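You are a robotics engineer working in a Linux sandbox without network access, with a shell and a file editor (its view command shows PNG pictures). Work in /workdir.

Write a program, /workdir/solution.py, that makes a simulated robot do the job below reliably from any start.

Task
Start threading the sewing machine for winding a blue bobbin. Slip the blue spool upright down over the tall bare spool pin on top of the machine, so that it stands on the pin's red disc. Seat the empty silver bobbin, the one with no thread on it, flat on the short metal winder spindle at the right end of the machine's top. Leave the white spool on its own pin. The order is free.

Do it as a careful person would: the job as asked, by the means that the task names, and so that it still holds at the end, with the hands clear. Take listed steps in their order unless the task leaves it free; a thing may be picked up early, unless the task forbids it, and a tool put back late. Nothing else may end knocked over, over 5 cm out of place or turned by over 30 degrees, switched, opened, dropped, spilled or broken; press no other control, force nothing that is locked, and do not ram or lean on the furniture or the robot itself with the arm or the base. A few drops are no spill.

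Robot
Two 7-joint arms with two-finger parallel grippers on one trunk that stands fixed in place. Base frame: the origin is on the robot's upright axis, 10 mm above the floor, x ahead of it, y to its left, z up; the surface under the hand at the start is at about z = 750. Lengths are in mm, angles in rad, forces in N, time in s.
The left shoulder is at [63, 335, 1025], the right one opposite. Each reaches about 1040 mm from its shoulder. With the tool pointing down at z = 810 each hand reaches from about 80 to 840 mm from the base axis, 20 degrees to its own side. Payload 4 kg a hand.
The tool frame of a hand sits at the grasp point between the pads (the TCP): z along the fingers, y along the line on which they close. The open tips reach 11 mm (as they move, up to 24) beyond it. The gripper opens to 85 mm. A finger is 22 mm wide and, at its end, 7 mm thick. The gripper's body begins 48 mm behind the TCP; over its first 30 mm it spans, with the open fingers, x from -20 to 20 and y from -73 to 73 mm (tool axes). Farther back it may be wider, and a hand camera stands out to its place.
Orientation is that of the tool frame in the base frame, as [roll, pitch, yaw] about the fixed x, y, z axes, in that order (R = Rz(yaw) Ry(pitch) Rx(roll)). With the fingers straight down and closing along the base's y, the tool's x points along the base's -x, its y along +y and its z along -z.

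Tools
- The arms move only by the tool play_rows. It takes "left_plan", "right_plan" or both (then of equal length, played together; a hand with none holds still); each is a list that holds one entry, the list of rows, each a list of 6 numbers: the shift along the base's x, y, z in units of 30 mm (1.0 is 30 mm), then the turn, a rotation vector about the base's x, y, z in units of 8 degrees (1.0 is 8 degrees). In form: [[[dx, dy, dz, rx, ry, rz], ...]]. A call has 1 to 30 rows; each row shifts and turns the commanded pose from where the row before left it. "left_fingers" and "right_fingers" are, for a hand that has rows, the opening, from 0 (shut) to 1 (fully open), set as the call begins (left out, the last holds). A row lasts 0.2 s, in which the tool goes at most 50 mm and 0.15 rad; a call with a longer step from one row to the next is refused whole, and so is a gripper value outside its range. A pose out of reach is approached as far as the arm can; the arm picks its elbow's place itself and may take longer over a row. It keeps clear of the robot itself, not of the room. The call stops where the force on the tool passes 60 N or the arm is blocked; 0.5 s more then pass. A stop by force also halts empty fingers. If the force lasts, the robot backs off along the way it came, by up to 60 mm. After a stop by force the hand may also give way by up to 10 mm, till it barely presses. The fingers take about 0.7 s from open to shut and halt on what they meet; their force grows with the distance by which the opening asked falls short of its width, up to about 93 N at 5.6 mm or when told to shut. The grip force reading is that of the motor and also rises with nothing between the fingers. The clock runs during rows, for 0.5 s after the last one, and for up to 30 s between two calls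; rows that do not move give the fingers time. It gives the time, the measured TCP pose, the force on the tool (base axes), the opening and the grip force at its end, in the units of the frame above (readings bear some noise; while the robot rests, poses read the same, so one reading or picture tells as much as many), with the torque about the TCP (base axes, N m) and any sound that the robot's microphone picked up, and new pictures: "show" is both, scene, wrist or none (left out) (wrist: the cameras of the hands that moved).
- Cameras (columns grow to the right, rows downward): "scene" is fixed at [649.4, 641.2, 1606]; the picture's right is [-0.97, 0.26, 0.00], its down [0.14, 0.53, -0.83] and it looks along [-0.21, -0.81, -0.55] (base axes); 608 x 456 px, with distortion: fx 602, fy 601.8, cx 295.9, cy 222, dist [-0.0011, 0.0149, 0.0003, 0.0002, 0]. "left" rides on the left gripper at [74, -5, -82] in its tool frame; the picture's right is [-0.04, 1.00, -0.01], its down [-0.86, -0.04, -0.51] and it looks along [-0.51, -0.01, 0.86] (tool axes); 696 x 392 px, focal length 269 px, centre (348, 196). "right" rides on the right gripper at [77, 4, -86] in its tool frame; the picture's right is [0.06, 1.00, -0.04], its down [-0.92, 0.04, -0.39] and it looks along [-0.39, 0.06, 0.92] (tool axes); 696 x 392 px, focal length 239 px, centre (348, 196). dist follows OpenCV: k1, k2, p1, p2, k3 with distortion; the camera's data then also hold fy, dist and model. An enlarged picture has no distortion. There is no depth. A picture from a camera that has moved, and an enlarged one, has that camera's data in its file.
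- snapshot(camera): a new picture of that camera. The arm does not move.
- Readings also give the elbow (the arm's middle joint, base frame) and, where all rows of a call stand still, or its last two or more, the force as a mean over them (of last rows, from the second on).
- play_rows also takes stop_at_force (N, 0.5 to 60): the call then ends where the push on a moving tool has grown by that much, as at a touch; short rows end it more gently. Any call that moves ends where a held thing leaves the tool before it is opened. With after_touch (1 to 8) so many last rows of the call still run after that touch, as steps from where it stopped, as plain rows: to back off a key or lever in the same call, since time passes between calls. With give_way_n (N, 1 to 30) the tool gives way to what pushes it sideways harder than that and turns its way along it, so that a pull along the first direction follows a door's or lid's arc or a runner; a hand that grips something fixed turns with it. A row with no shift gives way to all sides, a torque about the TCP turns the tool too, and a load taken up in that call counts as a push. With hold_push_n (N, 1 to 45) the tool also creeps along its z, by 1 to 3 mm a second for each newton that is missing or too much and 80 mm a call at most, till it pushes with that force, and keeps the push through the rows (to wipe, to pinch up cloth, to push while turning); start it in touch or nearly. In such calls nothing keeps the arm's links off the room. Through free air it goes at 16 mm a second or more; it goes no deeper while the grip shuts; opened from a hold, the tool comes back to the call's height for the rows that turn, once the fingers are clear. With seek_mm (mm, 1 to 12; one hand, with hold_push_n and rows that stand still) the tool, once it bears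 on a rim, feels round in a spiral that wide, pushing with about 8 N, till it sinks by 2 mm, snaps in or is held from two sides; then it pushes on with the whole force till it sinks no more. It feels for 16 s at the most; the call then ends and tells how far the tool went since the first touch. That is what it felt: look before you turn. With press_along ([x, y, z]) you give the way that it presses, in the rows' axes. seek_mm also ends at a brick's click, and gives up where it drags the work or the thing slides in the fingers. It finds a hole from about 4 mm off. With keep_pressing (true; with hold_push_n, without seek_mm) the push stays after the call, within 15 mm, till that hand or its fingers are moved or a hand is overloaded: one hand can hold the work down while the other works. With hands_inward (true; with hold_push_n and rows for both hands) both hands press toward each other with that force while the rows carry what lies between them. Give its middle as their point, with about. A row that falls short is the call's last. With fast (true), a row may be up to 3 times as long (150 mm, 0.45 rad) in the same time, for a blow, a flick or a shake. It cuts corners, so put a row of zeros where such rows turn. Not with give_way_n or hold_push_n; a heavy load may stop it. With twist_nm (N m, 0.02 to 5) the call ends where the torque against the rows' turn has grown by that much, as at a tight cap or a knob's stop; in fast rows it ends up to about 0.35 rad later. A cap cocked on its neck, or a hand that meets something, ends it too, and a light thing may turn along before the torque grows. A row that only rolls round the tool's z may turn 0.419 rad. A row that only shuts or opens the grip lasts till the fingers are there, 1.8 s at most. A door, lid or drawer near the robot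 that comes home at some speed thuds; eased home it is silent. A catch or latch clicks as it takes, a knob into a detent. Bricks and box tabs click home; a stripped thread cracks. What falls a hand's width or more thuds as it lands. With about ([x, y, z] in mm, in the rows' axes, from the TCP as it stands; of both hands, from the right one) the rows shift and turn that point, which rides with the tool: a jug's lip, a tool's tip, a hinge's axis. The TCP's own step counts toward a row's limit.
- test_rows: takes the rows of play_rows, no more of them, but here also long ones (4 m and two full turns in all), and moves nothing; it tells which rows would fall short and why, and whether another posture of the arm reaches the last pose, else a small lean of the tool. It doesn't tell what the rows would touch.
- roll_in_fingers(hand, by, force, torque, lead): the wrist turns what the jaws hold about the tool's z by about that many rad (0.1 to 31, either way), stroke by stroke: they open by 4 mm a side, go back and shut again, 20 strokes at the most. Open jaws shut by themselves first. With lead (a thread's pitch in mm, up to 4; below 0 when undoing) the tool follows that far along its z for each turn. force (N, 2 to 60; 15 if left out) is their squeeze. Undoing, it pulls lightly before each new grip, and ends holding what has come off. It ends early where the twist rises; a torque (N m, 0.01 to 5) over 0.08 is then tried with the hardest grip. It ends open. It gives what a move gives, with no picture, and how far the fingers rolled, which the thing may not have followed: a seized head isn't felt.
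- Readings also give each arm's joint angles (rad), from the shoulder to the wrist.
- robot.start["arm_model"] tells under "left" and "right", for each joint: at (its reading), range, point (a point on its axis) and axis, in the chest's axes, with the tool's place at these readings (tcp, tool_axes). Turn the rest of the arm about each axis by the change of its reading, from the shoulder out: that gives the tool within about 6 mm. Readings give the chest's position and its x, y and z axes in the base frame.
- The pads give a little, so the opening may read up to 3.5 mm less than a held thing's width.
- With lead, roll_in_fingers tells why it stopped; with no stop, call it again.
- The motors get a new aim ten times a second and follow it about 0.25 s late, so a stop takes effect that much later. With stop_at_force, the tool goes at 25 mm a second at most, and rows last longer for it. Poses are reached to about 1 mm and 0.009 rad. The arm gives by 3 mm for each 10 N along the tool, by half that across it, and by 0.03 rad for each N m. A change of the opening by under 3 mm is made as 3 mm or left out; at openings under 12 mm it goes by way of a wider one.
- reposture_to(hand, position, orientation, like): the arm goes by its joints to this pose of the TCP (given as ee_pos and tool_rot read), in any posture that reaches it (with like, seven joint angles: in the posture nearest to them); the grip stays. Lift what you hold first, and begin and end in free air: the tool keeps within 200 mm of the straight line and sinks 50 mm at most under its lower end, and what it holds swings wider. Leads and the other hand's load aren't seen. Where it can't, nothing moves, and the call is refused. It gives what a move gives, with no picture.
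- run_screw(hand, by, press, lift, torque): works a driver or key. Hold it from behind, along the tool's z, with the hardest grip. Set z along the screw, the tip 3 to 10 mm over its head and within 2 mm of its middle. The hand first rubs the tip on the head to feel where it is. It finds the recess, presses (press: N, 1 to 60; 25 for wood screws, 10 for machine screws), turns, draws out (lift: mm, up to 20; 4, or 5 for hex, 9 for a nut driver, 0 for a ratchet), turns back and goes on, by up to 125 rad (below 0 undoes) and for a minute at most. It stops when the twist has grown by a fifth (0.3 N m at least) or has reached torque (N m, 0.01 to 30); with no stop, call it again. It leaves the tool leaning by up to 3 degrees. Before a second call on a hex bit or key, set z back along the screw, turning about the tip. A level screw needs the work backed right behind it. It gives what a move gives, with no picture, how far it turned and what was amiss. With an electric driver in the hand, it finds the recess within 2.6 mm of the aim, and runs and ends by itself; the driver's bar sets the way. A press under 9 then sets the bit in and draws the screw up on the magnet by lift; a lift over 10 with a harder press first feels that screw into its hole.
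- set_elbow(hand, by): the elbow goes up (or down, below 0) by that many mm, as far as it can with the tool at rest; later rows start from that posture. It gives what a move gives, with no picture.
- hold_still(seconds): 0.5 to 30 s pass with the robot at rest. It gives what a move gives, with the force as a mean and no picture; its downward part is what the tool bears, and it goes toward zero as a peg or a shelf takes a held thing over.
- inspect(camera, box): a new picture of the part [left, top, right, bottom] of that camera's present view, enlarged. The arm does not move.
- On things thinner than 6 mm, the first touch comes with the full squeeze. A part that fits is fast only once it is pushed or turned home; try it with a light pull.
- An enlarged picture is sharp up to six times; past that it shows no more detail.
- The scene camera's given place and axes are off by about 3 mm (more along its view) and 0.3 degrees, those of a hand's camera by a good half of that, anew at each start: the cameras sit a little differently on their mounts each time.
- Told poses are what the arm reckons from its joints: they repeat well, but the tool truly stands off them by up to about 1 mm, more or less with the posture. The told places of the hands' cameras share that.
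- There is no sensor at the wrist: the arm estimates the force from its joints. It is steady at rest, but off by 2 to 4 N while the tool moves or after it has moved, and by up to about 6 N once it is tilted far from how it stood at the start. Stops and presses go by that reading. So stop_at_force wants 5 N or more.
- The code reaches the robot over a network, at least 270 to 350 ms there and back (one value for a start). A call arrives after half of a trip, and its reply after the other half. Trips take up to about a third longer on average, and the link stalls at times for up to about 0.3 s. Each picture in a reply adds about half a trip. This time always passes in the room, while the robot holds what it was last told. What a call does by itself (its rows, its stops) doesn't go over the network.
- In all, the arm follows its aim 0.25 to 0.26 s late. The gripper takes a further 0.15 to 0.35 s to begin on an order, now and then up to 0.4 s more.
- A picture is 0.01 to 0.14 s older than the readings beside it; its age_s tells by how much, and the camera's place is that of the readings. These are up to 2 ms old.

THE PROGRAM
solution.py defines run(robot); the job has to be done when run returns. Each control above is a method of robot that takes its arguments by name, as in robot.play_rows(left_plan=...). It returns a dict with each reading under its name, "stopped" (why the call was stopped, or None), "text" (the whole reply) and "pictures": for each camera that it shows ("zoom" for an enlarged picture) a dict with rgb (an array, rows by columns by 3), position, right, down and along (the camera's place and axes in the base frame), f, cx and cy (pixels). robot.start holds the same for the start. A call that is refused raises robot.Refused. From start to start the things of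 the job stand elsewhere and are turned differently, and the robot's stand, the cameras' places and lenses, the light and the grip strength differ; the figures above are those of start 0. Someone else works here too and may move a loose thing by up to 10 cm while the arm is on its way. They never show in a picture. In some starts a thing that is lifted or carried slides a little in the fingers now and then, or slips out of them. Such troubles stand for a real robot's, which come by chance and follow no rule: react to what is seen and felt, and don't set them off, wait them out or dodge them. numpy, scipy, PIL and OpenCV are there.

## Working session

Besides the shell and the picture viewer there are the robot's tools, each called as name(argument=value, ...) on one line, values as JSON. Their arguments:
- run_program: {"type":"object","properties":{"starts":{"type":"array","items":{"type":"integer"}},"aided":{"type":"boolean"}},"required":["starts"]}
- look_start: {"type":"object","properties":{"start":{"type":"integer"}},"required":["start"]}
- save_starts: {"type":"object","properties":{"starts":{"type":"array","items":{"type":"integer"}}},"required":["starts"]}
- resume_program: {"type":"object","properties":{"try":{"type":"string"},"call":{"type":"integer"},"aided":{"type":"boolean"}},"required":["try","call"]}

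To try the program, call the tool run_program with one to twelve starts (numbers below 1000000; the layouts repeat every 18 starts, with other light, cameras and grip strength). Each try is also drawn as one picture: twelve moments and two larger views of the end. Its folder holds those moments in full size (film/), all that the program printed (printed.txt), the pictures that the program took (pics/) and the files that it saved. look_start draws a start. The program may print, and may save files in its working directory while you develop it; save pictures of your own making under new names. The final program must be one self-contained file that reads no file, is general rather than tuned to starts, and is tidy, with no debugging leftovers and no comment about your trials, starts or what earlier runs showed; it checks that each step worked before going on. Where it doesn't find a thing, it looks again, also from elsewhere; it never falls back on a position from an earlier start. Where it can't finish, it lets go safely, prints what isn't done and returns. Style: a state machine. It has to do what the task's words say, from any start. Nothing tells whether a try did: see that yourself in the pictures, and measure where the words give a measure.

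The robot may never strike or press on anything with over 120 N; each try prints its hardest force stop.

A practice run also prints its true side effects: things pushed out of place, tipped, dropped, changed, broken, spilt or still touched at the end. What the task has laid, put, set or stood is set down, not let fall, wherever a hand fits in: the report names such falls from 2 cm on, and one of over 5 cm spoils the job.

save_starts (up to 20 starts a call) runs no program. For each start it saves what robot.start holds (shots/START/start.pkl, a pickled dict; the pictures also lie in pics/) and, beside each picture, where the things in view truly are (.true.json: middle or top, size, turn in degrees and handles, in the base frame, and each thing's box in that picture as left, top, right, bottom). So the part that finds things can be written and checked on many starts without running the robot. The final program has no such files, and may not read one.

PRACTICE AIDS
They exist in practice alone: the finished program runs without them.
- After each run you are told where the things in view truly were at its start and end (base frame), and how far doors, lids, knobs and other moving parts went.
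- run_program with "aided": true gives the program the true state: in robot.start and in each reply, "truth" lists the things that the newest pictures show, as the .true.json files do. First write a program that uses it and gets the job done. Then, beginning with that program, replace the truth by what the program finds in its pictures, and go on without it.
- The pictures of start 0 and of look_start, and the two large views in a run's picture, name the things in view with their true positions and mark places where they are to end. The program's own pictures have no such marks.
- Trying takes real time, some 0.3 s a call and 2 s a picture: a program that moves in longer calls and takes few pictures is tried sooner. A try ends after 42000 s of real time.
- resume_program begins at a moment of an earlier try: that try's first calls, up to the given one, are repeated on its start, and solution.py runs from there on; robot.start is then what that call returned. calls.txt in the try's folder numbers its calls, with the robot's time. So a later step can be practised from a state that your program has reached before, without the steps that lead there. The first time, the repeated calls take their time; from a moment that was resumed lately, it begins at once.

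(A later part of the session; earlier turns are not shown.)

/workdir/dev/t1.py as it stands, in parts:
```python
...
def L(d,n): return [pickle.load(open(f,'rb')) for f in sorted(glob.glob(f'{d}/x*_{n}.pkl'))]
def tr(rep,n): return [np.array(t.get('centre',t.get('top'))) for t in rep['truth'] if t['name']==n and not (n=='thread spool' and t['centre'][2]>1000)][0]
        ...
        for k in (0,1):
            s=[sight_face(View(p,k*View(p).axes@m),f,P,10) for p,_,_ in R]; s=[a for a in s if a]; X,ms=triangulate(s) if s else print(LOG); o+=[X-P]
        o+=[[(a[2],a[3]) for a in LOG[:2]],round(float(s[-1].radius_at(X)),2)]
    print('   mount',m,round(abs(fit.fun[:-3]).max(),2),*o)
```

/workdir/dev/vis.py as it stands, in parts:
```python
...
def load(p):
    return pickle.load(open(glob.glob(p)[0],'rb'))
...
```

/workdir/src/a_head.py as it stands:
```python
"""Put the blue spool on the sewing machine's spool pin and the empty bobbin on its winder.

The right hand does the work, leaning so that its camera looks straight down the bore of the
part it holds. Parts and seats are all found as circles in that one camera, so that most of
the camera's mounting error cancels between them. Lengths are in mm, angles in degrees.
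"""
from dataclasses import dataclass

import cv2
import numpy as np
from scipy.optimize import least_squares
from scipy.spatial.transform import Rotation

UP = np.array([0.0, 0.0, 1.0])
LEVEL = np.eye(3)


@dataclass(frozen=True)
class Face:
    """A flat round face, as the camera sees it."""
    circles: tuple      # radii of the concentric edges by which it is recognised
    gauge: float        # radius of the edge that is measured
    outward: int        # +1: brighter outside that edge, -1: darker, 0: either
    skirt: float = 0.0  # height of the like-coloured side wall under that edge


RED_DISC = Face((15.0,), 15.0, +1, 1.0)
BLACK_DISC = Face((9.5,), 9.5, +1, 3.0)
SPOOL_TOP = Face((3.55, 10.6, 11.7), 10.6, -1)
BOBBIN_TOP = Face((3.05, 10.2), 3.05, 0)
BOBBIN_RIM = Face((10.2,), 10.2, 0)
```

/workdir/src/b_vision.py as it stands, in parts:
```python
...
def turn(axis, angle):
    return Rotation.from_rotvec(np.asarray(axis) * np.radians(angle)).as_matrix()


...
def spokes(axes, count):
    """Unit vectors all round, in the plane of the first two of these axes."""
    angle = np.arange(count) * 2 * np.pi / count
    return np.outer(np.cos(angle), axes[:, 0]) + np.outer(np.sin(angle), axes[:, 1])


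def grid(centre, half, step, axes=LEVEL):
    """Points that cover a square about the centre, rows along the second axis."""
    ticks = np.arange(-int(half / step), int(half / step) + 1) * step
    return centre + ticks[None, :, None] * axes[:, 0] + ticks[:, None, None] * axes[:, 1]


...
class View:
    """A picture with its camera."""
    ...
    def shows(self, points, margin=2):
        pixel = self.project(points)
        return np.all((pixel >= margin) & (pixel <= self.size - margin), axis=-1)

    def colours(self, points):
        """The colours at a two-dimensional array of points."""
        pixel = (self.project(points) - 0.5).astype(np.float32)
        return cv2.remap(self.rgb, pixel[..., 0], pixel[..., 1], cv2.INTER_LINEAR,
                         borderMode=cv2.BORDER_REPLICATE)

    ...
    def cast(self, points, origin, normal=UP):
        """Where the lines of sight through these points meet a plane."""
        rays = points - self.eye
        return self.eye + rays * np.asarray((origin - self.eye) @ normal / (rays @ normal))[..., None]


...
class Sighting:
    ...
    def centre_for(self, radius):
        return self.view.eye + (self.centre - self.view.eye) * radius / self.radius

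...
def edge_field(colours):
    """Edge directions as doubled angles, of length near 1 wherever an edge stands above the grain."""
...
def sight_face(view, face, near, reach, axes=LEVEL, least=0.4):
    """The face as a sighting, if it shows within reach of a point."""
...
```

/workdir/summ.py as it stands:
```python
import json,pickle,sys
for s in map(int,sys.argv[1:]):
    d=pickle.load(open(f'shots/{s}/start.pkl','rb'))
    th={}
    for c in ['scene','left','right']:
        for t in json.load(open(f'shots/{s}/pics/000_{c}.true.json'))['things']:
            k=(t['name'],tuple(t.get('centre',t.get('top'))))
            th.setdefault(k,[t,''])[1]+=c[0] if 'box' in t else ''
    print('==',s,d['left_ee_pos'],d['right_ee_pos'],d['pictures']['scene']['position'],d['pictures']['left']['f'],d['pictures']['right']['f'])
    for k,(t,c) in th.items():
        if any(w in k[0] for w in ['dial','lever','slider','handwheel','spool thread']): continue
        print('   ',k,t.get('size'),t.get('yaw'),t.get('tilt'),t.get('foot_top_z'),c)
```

View /tmp/e.png

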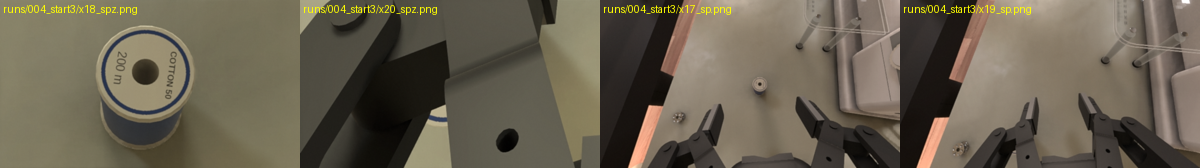

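```bash
cd /workdir; sed -i "s/X,ms=triangulate(s) if s else print(LOG); o+=/X,ms=triangulate(s) if s else (P*np.nan,0); o+=/; s/round(float(s\[-1\].radius_at(X)),2)/s and round(float(s[-1].radius_at(X)),2)/" dev/t1.py; python3 dev/t1.py 2>&1| grep -v 'z \[' | sed 's/array//g' | cut -c1-220
```

```text
1 [(([-3.1, -1.4,  0. ]), ([-3. , -0.7,  0. ]))] 0.2
   mount [ 0.6 -0.7  0.1] 0.17 [-0.9 -1.5  1.4] [-0.5 -0.6  1.5] [(0.99, 1.0), (0.98, 1.0)] 10.47 [-0.  -1.7  0.5] [ 0.1 -0.7  0.6] [(0.85, 0.96), (0.89, 1.0)] 2.81
2 [(([-2.5, -1. ,  0. ]), ([-3.1, -0.4,  0. ]))] 0.2
   mount [-0.3  0.9 -1.9] 0.2 [-0.4  0.7 -2.2] [-0.4 -0.7 -0.7] [(0.99, 1.0), (0.99, 1.0)] 10.45 [-1.   1.4 -3.8] [-0.7  0.2 -2.1] [(0.84, 0.98), (0.89, 1.0)] 2.83
3 [(([2.5, 3. , 0. ]), ([2.5, 3.2, 0. ]))] 0.2
   mount [ 1.5  3.5 -1.3] 0.24 [nan nan nan] [nan nan nan] [] [] [-2.2  2.8  1.6] [0.7 0.1 2.2] [(0.75, 0.88), (0.87, 1.0)] 2.76
4 [(([-0.4, -1.4,  0. ]), ([-0.7, -0.3,  0. ]))] 0.2
   mount [-1.   1.8 -1.4] 0.25 [-0.   2.2  0.9] [-0.5 -0.2  1.7] [(0.99, 1.0), (0.98, 1.0)] 10.33 [-0.6  2.5 -2.1] [-0.2  0.2 -1.1] [(0.85, 0.94), (0.87, 1.0)] 2.85
5 [(([-4.3, -1.2,  0. ]), ([-5.1, -0.4,  0. ]))] 0.2
   mount [ 0.9 -0.6 -1.1] 0.14 [-1.4  0.3 -2.3] [-0.5  0.7 -1.1] [(0.99, 1.0), (0.98, 1.0)] 10.48 [-0.9 -0.2 -3.7] [-0.3  0.5 -2.5] [(0.75, 0.88), (0.84, 1.0)] 2.87
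6 [(([-1.3, -0.4,  0. ]), ([-1.5, -0.2,  0. ]))] 0.2
   mount [ 0.8 -0.9  0.4] 0.22 [nan nan nan] [nan nan nan] [] [] [ 0.  -0.6 -0.7] [ 0.1  0.7 -0.8] [(0.87, 0.89), (0.82, 1.0)] 2.72
7 [(([-0.7, -0.7,  0. ]), ([-0.2, -0.4,  0. ]))] 0.2
   mount [-0.6  0.8  0.2] 0.1 [0.9 0.5 0. ] [ 0.5 -0.3 -0.5] [(0.99, 1.0), (0.99, 1.0)] 10.5 [-0.4  0.5 -1.2] [-0.5 -0.4 -1.6] [(0.67, 0.95), (0.86, 1.0)] 2.83
8 [(([0.7, 2.5, 0. ]), ([-0.4,  1.2,  0. ]))] 0.2
   mount [0.7 0.6 4.5] 0.18 [-0.1 -1.4  5.6] [ 0.3 -0.4  1.1] [(0.99, 1.0), (0.98, 1.0)] 10.48 [-0.  -0.3  1.6] [ 0.2  0.5 -2.9] [(0.84, 0.94), (0.84, 1.0)] 2.79
```

save_starts(starts=[100,1001,20002,300003,777,54321])

```text
shots/100: start.pkl, pics/000_scene.true.json, pics/000_right.true.json, pics/000_left.true.json
shots/1001: start.pkl, pics/000_scene.true.json, pics/000_right.true.json, pics/000_left.true.json
shots/20002: start.pkl, pics/000_scene.true.json, pics/000_right.true.json, pics/000_left.true.json
shots/300003: start.pkl, pics/000_scene.true.json, pics/000_right.true.json, pics/000_left.true.json
shots/777: start.pkl, pics/000_scene.true.json, pics/000_right.true.json, pics/000_left.true.json
shots/54321: start.pkl, pics/000_scene.true.json, pics/000_right.true.json, pics/000_left.true.json
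```

```bash
cd /workdir; python3 summ.py 100 1001 20002 300003 777 54321 | grep -E "==|'empty|spool pin|spool', \([34]" | cut -c1-110; cat > dev/t2.py <<'E'
exec(open('/workdir/dev/t1.py').read().split('for d in sorted')[0])
np.set_printoptions(precision=2)
from scipy.signal import find_peaks
for n,k,f,nm,h,ref in (('spopen',0,SPOOL_TOP,'thread spool',24,10.5),('boopen',0,BOBBIN_TOP,'empty bobbin',5.85,None)):
  for d in sorted(glob.glob('/workdir/runs/004_*'))[::3]:
    p,rep,_=L(d,n)[k]; v=View(p); s=sight_face(v,f,tr(rep,nm)+h*UP,8); c=s.centre_for(ref) if ref else s.centre
    r=np.arange(1,15,.02); pts=c+spokes(LEVEL,120)[:,None]*r[None,:,None]
    g=np.median(abs(np.gradient(cv2.GaussianBlur(v.colours(pts)[...,:2].mean(2),(0,0),3,sigmaY=.5),axis=1)),0)
    i,_=find_peaks(g,height=g.max()*.15,distance=15); print(n,r[i])
for d in sorted(glob.glob('/workdir/runs/004_*'))[:3]:
    rep=L(d,'tsurvey')[0][1]; pin=[t for t in rep['truth'] if t['name']=='right spool pin'][0]; R=turn(UP,pin['yaw']+90)
    for t in rep['truth']:
        if 'size' in t and 'centre' in t and t['size'][0]>60: print(t['name'],((np.array(t['centre'])-pin['top'])@R).round(),t['size'],t['yaw']-pin['yaw'])
E
python3 dev/t2.py
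```

```text
== 100 [332.9, 175.1, 1275.4] [340.1, -161.3, 1275.0] [ 849.3  425.7 1735.9] 296.6 253.1
    ('thread spool', (436.0, -12.0, 793.0)) [26.0, 26.0, 48.0] -86.0 0 [769.0, 817.0] slr
    ('right spool pin', (684.0, 88.0, 1061.0)) [32.0, 32.0] -86.0 None None 
    ('empty bobbin', (337.0, -46.0, 775.0)) [20.0, 20.0, 12.0] -164.0 0 [769.0, 781.0] slr
== 1001 [333.2, 174.9, 1263.2] [339.5, -161.3, 1263.5] [ 898.   422.9 1692.7] 254.4 256.4
    ('thread spool', (450.0, -13.0, 782.0)) [26.0, 26.0, 48.0] -90.0 0 [758.0, 806.0] slr
    ('right spool pin', (704.0, 73.0, 1049.0)) [32.0, 32.0] -90.0 None None 
    ('empty bobbin', (474.0, -85.0, 763.0)) [20.0, 20.0, 12.0] 44.0 0 [758.0, 769.0] slr
== 20002 [353.4, 129.9, 1268.1] [320.4, -196.5, 1268.0] [ 898.6 -576.1 2062.7] 251.0 252.1
    ('thread spool', (423.0, -65.0, 786.0)) [26.0, 26.0, 48.0] -89.0 0 [762.0, 810.0] slr
    ('right spool pin', (675.0, 24.0, 1054.0)) [32.0, 32.0] -89.0 None None 
    ('empty bobbin', (414.0, -194.0, 768.0)) [20.0, 20.0, 12.0] -171.0 0 [762.0, 774.0] slr
== 300003 [373.6, 335.1, 1129.0] [348.0, -144.3, 1273.8] [ 936.4 -115.9 1784.8] 260.4 285.8
    ('thread spool', (467.0, -59.0, 792.0)) [26.0, 26.0, 48.0] -88.0 0 [768.0, 816.0] slr
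    ('right spool pin', (718.0, 32.0, 1060.0)) [32.0, 32.0] -88.0 None None 
    ('empty bobbin', (505.0, -98.0, 774.0)) [20.0, 20.0, 12.0] 4.0 0 [768.0, 780.0] slr
== 777 [346.3, 147.0, 1265.0] [341.7, -158.1, 1265.1] [1046.1  341.4 1652.6] 294.1 278.9
    ('thread spool', (495.0, -23.0, 783.0)) [26.0, 26.0, 48.0] -94.0 0 [759.0, 807.0] slr
    ('right spool pin', (754.0, 44.0, 1051.0)) [32.0, 32.0] -94.0 None None 
    ('empty bobbin', (330.0, -97.0, 765.0)) [20.0, 20.0, 12.0] 179.0 0 [759.0, 771.0] slr
== 54321 [345.3, 149.1, 1274.4] [349.4, -140.9, 1274.2] [ 700.2 -489.4 1749.3] 298.9 283.8
    ('thread spool', (467.0, -59.0, 792.0)) [26.0, 26.0, 48.0] -88.0 0 [768.0, 816.0] slr
    ('right spool pin', (718.0, 32.0, 1060.0)) [32.0, 32.0] -88.0 None None 
    ('empty bobbin', (505.0, -98.0, 774.0)) [20.0, 20.0, 12.0] 4.0 0 [768.0, 780.0] slr
spopen [ 3.54 10.5  11.56 12.58 12.94]
spopen [ 3.54 10.5  11.56 12.58 12.9 ]
spopen [ 3.54 10.5  11.54 12.58 12.92]
boopen [2.72]
boopen [2.76 9.74]
boopen [2.76 9.98]
iron [-131. -575. -208.] [280.0, 115.0, 151.0] 90.0
silicone iron rest [-131. -575. -288.] [140.0, 300.0, 8.0] 0.0
wool pressing mat [ -74. -360. -286.] [279.0, 279.0, 11.0] 0.0Traceback (most recent call last):
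  File "/workdir/dev/t2.py", line 11, in <module>
    rep=L(d,'tsurvey')[0][1]; pin=[t for t in rep['truth'] if t['name']=='right spool pin'][0]; R=turn(UP,pin['yaw']+90)
                                  ~~~~~~~~~~~~~~~~~~~~~~~~~~~~~~~~~~~~~~~~~~~~~~~~~~~~~~~~~^^^
IndexError: list index out of range
```

```bash
cd /workdir; cat > dev/t2.py <<'E'
exec(open('/workdir/dev/t1.py').read().split('for d in sorted')[0])
seen={}
for f in sorted(glob.glob('/workdir/runs/004_start4/x*pkl')):
    for t in pickle.load(open(f,'rb'))[1]['truth']:
        if 'size' in t and 'centre' in t and t['size'][0]>130: seen[t['name']]=(((np.array(t['centre'])-[675,24,1054])@turn(UP,.8)).round(),t['size'],t['yaw'])
for k,v in seen.items(): print(k,*v)
E
python3 dev/t2.py
cat > src/a_head.py <<'E'
"""Put the blue spool on the sewing machine's spool pin and the empty bobbin on its winder.

The right hand does the work, leaning so that its camera looks straight down the bore of the
part it holds. Parts and seats are all found as circles in that one camera, so that most of
the camera's mounting error cancels between them. Lengths are in mm, angles in degrees.
"""
from dataclasses import dataclass
from enum import Enum, auto

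import cv2
import numpy as np
from scipy.optimize import least_squares
from scipy.spatial.transform import Rotation

UP = np.array([0.0, 0.0, 1.0])
LEVEL = np.eye(3)


# ---------------------------------------------------------------- shapes

@dataclass(frozen=True)
class Face:
    """A flat round face, as the camera sees it."""
    circles: tuple      # radii of the concentric edges by which it is recognised
    gauge: float        # radius of the edge that is measured
    outward: int        # +1: brighter outside that edge, -1: darker, 0: either
    skirt: float = 0.0  # height of the like-coloured side wall under that edge


RED_DISC = Face((15.0,), 15.0, +1, 1.0)
BLACK_DISC = Face((9.4,), 9.4, +1, 3.0)
SPOOL_TOP = Face((3.55, 10.5, 11.55), 10.5, -1)
BOBBIN_TOP = Face((3.0, 10.1), 3.0, 0)
BOBBIN_RIM = Face((10.1,), 10.1, 0)


@dataclass(frozen=True)
class Part:
    """A part with a bore, the pin it goes on, and how it is held."""
    name: str
    top: Face           # its upper face while loose or held
    seated_top: Face    # its upper face with the pin through it
    radius: float
    height: float
    bore: float         # radius
    pin_height: float
    leans: tuple        # the tool's angles from the vertical, best first
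    ahead: float        # its axis lies this far ahead of the tool point
    below: float        # its foot lies this far under the tool point
    azimuths: tuple     # tool headings at the seat, against the machine, that spare its neighbours


SPOOL = Part("blue spool", SPOOL_TOP, SPOOL_TOP, 13.0, 48.0, 3.55, 54.5,
             leans=(40, 44, 48), ahead=5.0, below=42.0, azimuths=(58, 52, 46))
BOBBIN = Part("empty bobbin", BOBBIN_TOP, BOBBIN_RIM, 10.2, 11.7, 3.05, 13.5,
              leans=(38, 42), ahead=7.5, below=26.0, azimuths=(75, 68, 60))

# The machine's own axes start at the red disc: x to its back, y to its left, z up.
MACHINE_HEIGHT = 292.0
WINDER_PLACE = np.array([-34.0, -66.0, 0.0])
MACHINE_BOXES = (((-95, -130, -300), (45, 260, 5)),       # body, dials and handwheel
                 ((-120, -115, -300), (85, 260, -255)),   # base
                 ((-200, 10, -300), (20, 435, -205)))     # extension table
BARE_TOP = np.array([-8.0, -44.0, 0.0])                   # a plain white patch of the top
ROUGH_TABLE_HEIGHT = 750.0

# The hand and wrist as balls (x, y, z, radius) in the tool's axes.
HAND_BALLS = np.array([(0, -24, 10, 14), (0, 24, 10, 14), (0, -42, -40, 24), (0, 42, -40, 24),
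                       (0, 0, -95, 48), (78, 0, -88, 36), (-50, 0, -100, 32), (62, 0, -165, 44),
                       (0, 0, -170, 48), (0, 0, -240, 52), (0, 0, -310, 65)], float)
FULL_OPENING = 85.0
E
cat >> src/b_vision.py <<'E'


def pitch_evidence(view, part, top, axes, scale, pitches):
    """How well the held part's rims and bore fit the picture, for each pitch about the jaws' line.

    The lower rim shows only outside the upper one, the bore's lower end only inside its upper end.
    """
    step, half = 0.12, part.radius + 0.6 * part.height
    points = grid(top, half, step, axes)
    field = [piece * view.shows(points) for piece in edge_field(view.colours(points))]
    flat = spokes(LEVEL, 90)[:, :2]
    double = 2 * np.arctan2(flat[:, 1], flat[:, 0])
    between_jaws = np.abs(flat[:, 1]) < 0.7

    def support(circle, shown):
        on_plane = (view.cast(circle, top, axes[:, 2]) - top) @ axes[:, :2]
        band = on_plane + np.array([-0.15, 0, 0.15])[:, None, None] * flat
        pixel = (band / step + int(half / step)).astype(np.float32)
        cos, sin = (cv2.remap(piece, pixel[..., 0], pixel[..., 1], cv2.INTER_LINEAR) for piece in field)
        return (((cos * np.cos(double) + sin * np.sin(double)).max(0) - 0.5) * shown).sum()

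    rim, bore, height = scale * part.radius, scale * part.bore, scale * part.height
    scores = []
    for pitch in pitches:
        own = turn(axes[:, 1], pitch) @ axes
        out, foot = spokes(own, len(flat)), top - height * own[:, 2]

        def spread(circle):
            return np.linalg.norm(view.cast(circle, top, own[:, 2]) - top, axis=1)

        low_rim, low_bore = foot + rim * out, foot + bore * out
        scores.append(support(top + scale * max(part.top.circles) * out, between_jaws)
                      + support(low_rim, between_jaws & (spread(low_rim) > rim + 0.3))
                      + support(low_bore, spread(low_bore) < bore - 0.25))
    return np.array(scores)


def straight_edges(view, centre):
    """Points about the centre, and how strongly a long edge (of a mat, a cloth, a lead) runs by each."""
    points = grid(centre, 55, 0.7)
    shown = view.shows(points) & (np.linalg.norm(points - centre, axis=2) > 15)
    cos, sin = (cv2.GaussianBlur(piece * shown, (0, 0), 9) for piece in edge_field(view.colours(points)))
    return points, np.hypot(cos, sin)
E
cat > dev/t3.py <<'E'
exec(open('/workdir/dev/t1.py').read().split('for d in sorted')[0])
P=np.arange(-40,40.1,.5); ims=[]
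for d in sorted(glob.glob('/workdir/runs/004_*')):
  o=[]
  for n,part,nm in (('spheld',SPOOL,'thread spool'),('boheld',BOBBIN,'empty bobbin')):
    p,rep,last=L(d,n)[0]; v=View(p); tcp=np.array(last['right_ee_pos']); t0=time.time()
    t=min([t for t in rep['truth'] if t['name']==nm],key=lambda t:np.linalg.norm(t['centre']-tcp)); C=np.array(t['centre'])+part.height/2*UP
    ax=turn(UP,45); LOG.clear(); s=sight_face(v,part.top,C,8,ax); top=s.centre_for(part.top.gauge) if part is SPOOL else s.centre
    e=pitch_evidence(v,part,top,ax,1,P); k=(e-.15*abs(P)).argmax(); far=abs(P-P[k])>5
    o+=[nm,t['tilt'],'est',P[k],round(e[k]),'next',P[far][e[far].argmax()],round(e[far].max()),LOG[0][2:4],round(s.radius,2),top-C,round(time.time()-t0,1),'|']
  print(d[-1],*o)
  for p,rep,_ in L(d,'bo')[:1]:
    v=View(p); C=tr(rep,'empty bobbin'); pts,c=straight_edges(v,C); ims.append(np.vstack([v.colours(pts)[...,::-1],np.repeat(c[...,None]*600,3,2)]))
cv2.imwrite('/tmp/f.png',np.hstack(ims))
E
python3 dev/t3.py
```

```text
sewing machine [ -19.   74. -119.] [365.0, 146.0, 346.0] -89.0
wool pressing mat [ -74. -360. -286.] [283.0, 283.0, 13.0] -89.0
iron [-131. -575. -208.] [280.0, 115.0, 151.0] 1.0
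silicone iron rest [-132. -575. -288.] [140.0, 300.0, 8.0] -89.0
acrylic extension table [ -90.  223. -249.] [415.0, 209.0, 85.0] -89.0
1 thread spool 1 est -0.5 49 next -9.0 19 (0.84, 1.0) 10.56 [-1.1 -0.9  0.6] 0.3 | empty bobbin 12 est -10.5 41 next 4.0 1 (0.72, 1.0) 3.03 [-2.3 -0.9  0. ] 0.1 |
2 thread spool 0 est 0.0 66 next -11.0 19 (0.89, 1.0) 10.17 [ 1.   0.3 -3.3] 0.2 | empty bobbin 0 est 1.5 42 next -4.0 14 (0.82, 1.0) 3.01 [1.1 0.3 0. ] 0.1 |
3 thread spool 0 est -0.5 50 next -8.5 20 (0.89, 1.0) 10.58 [2.  3.3 0.8] 0.2 | empty bobbin 0 est 0.0 27 next 5.5 12 (0.79, 1.0) 3.09 [1.6 2.9 0. ] 0.1 |
4 thread spool 0 est -0.5 63 next -11.0 17 (0.89, 1.0) 10.36 [ 1.8  0.4 -1.4] 0.2 | empty bobbin 0 est 1.0 42 next -4.5 11 (0.75, 1.0) 3.03 [1.3 1.2 0. ] 0.1 |
5 thread spool 0 est 0.5 66 next -11.0 14 (0.84, 1.0) 10.25 [-0.7  1.7 -2.5] 0.2 | empty bobbin 1 est 1.5 44 next -4.0 18 (0.81, 1.0) 3.0 [-1.3  1.   0. ] 0.1 |
6 thread spool 0 est 0.5 50 next -8.0 20 (0.78, 1.0) 10.52 [-1.3 -0.5  0.2] 0.2 | empty bobbin 0 est 0.5 38 next 6.0 12 (0.8, 1.0) 3.09 [-1.5 -0.   0. ] 0.1 |
7 thread spool 0 est 0.0 67 next -9.0 19 (0.88, 1.0) 10.52 [ 1.2 -0.7  0.2] 0.2 | empty bobbin 1 est 1.5 43 next -5.0 12 (0.8, 1.0) 3.08 [0.6 0.1 0. ] 0.1 |
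8 thread spool 0 est 0.5 50 next -8.0 20 (0.82, 1.0) 11.07 [-1.2  0.3  5.2] 0.2 | empty bobbin 0 est -0.5 4 next 5.0 -9 (0.82, 1.0) 3.21 [-1.3  0.   0. ] 0.1 |[ WARN:0@3.237] global loadsave.cpp:1063 imwrite_ Unsupported depth image for selected encoder is fallbacked to CV_8U.
```

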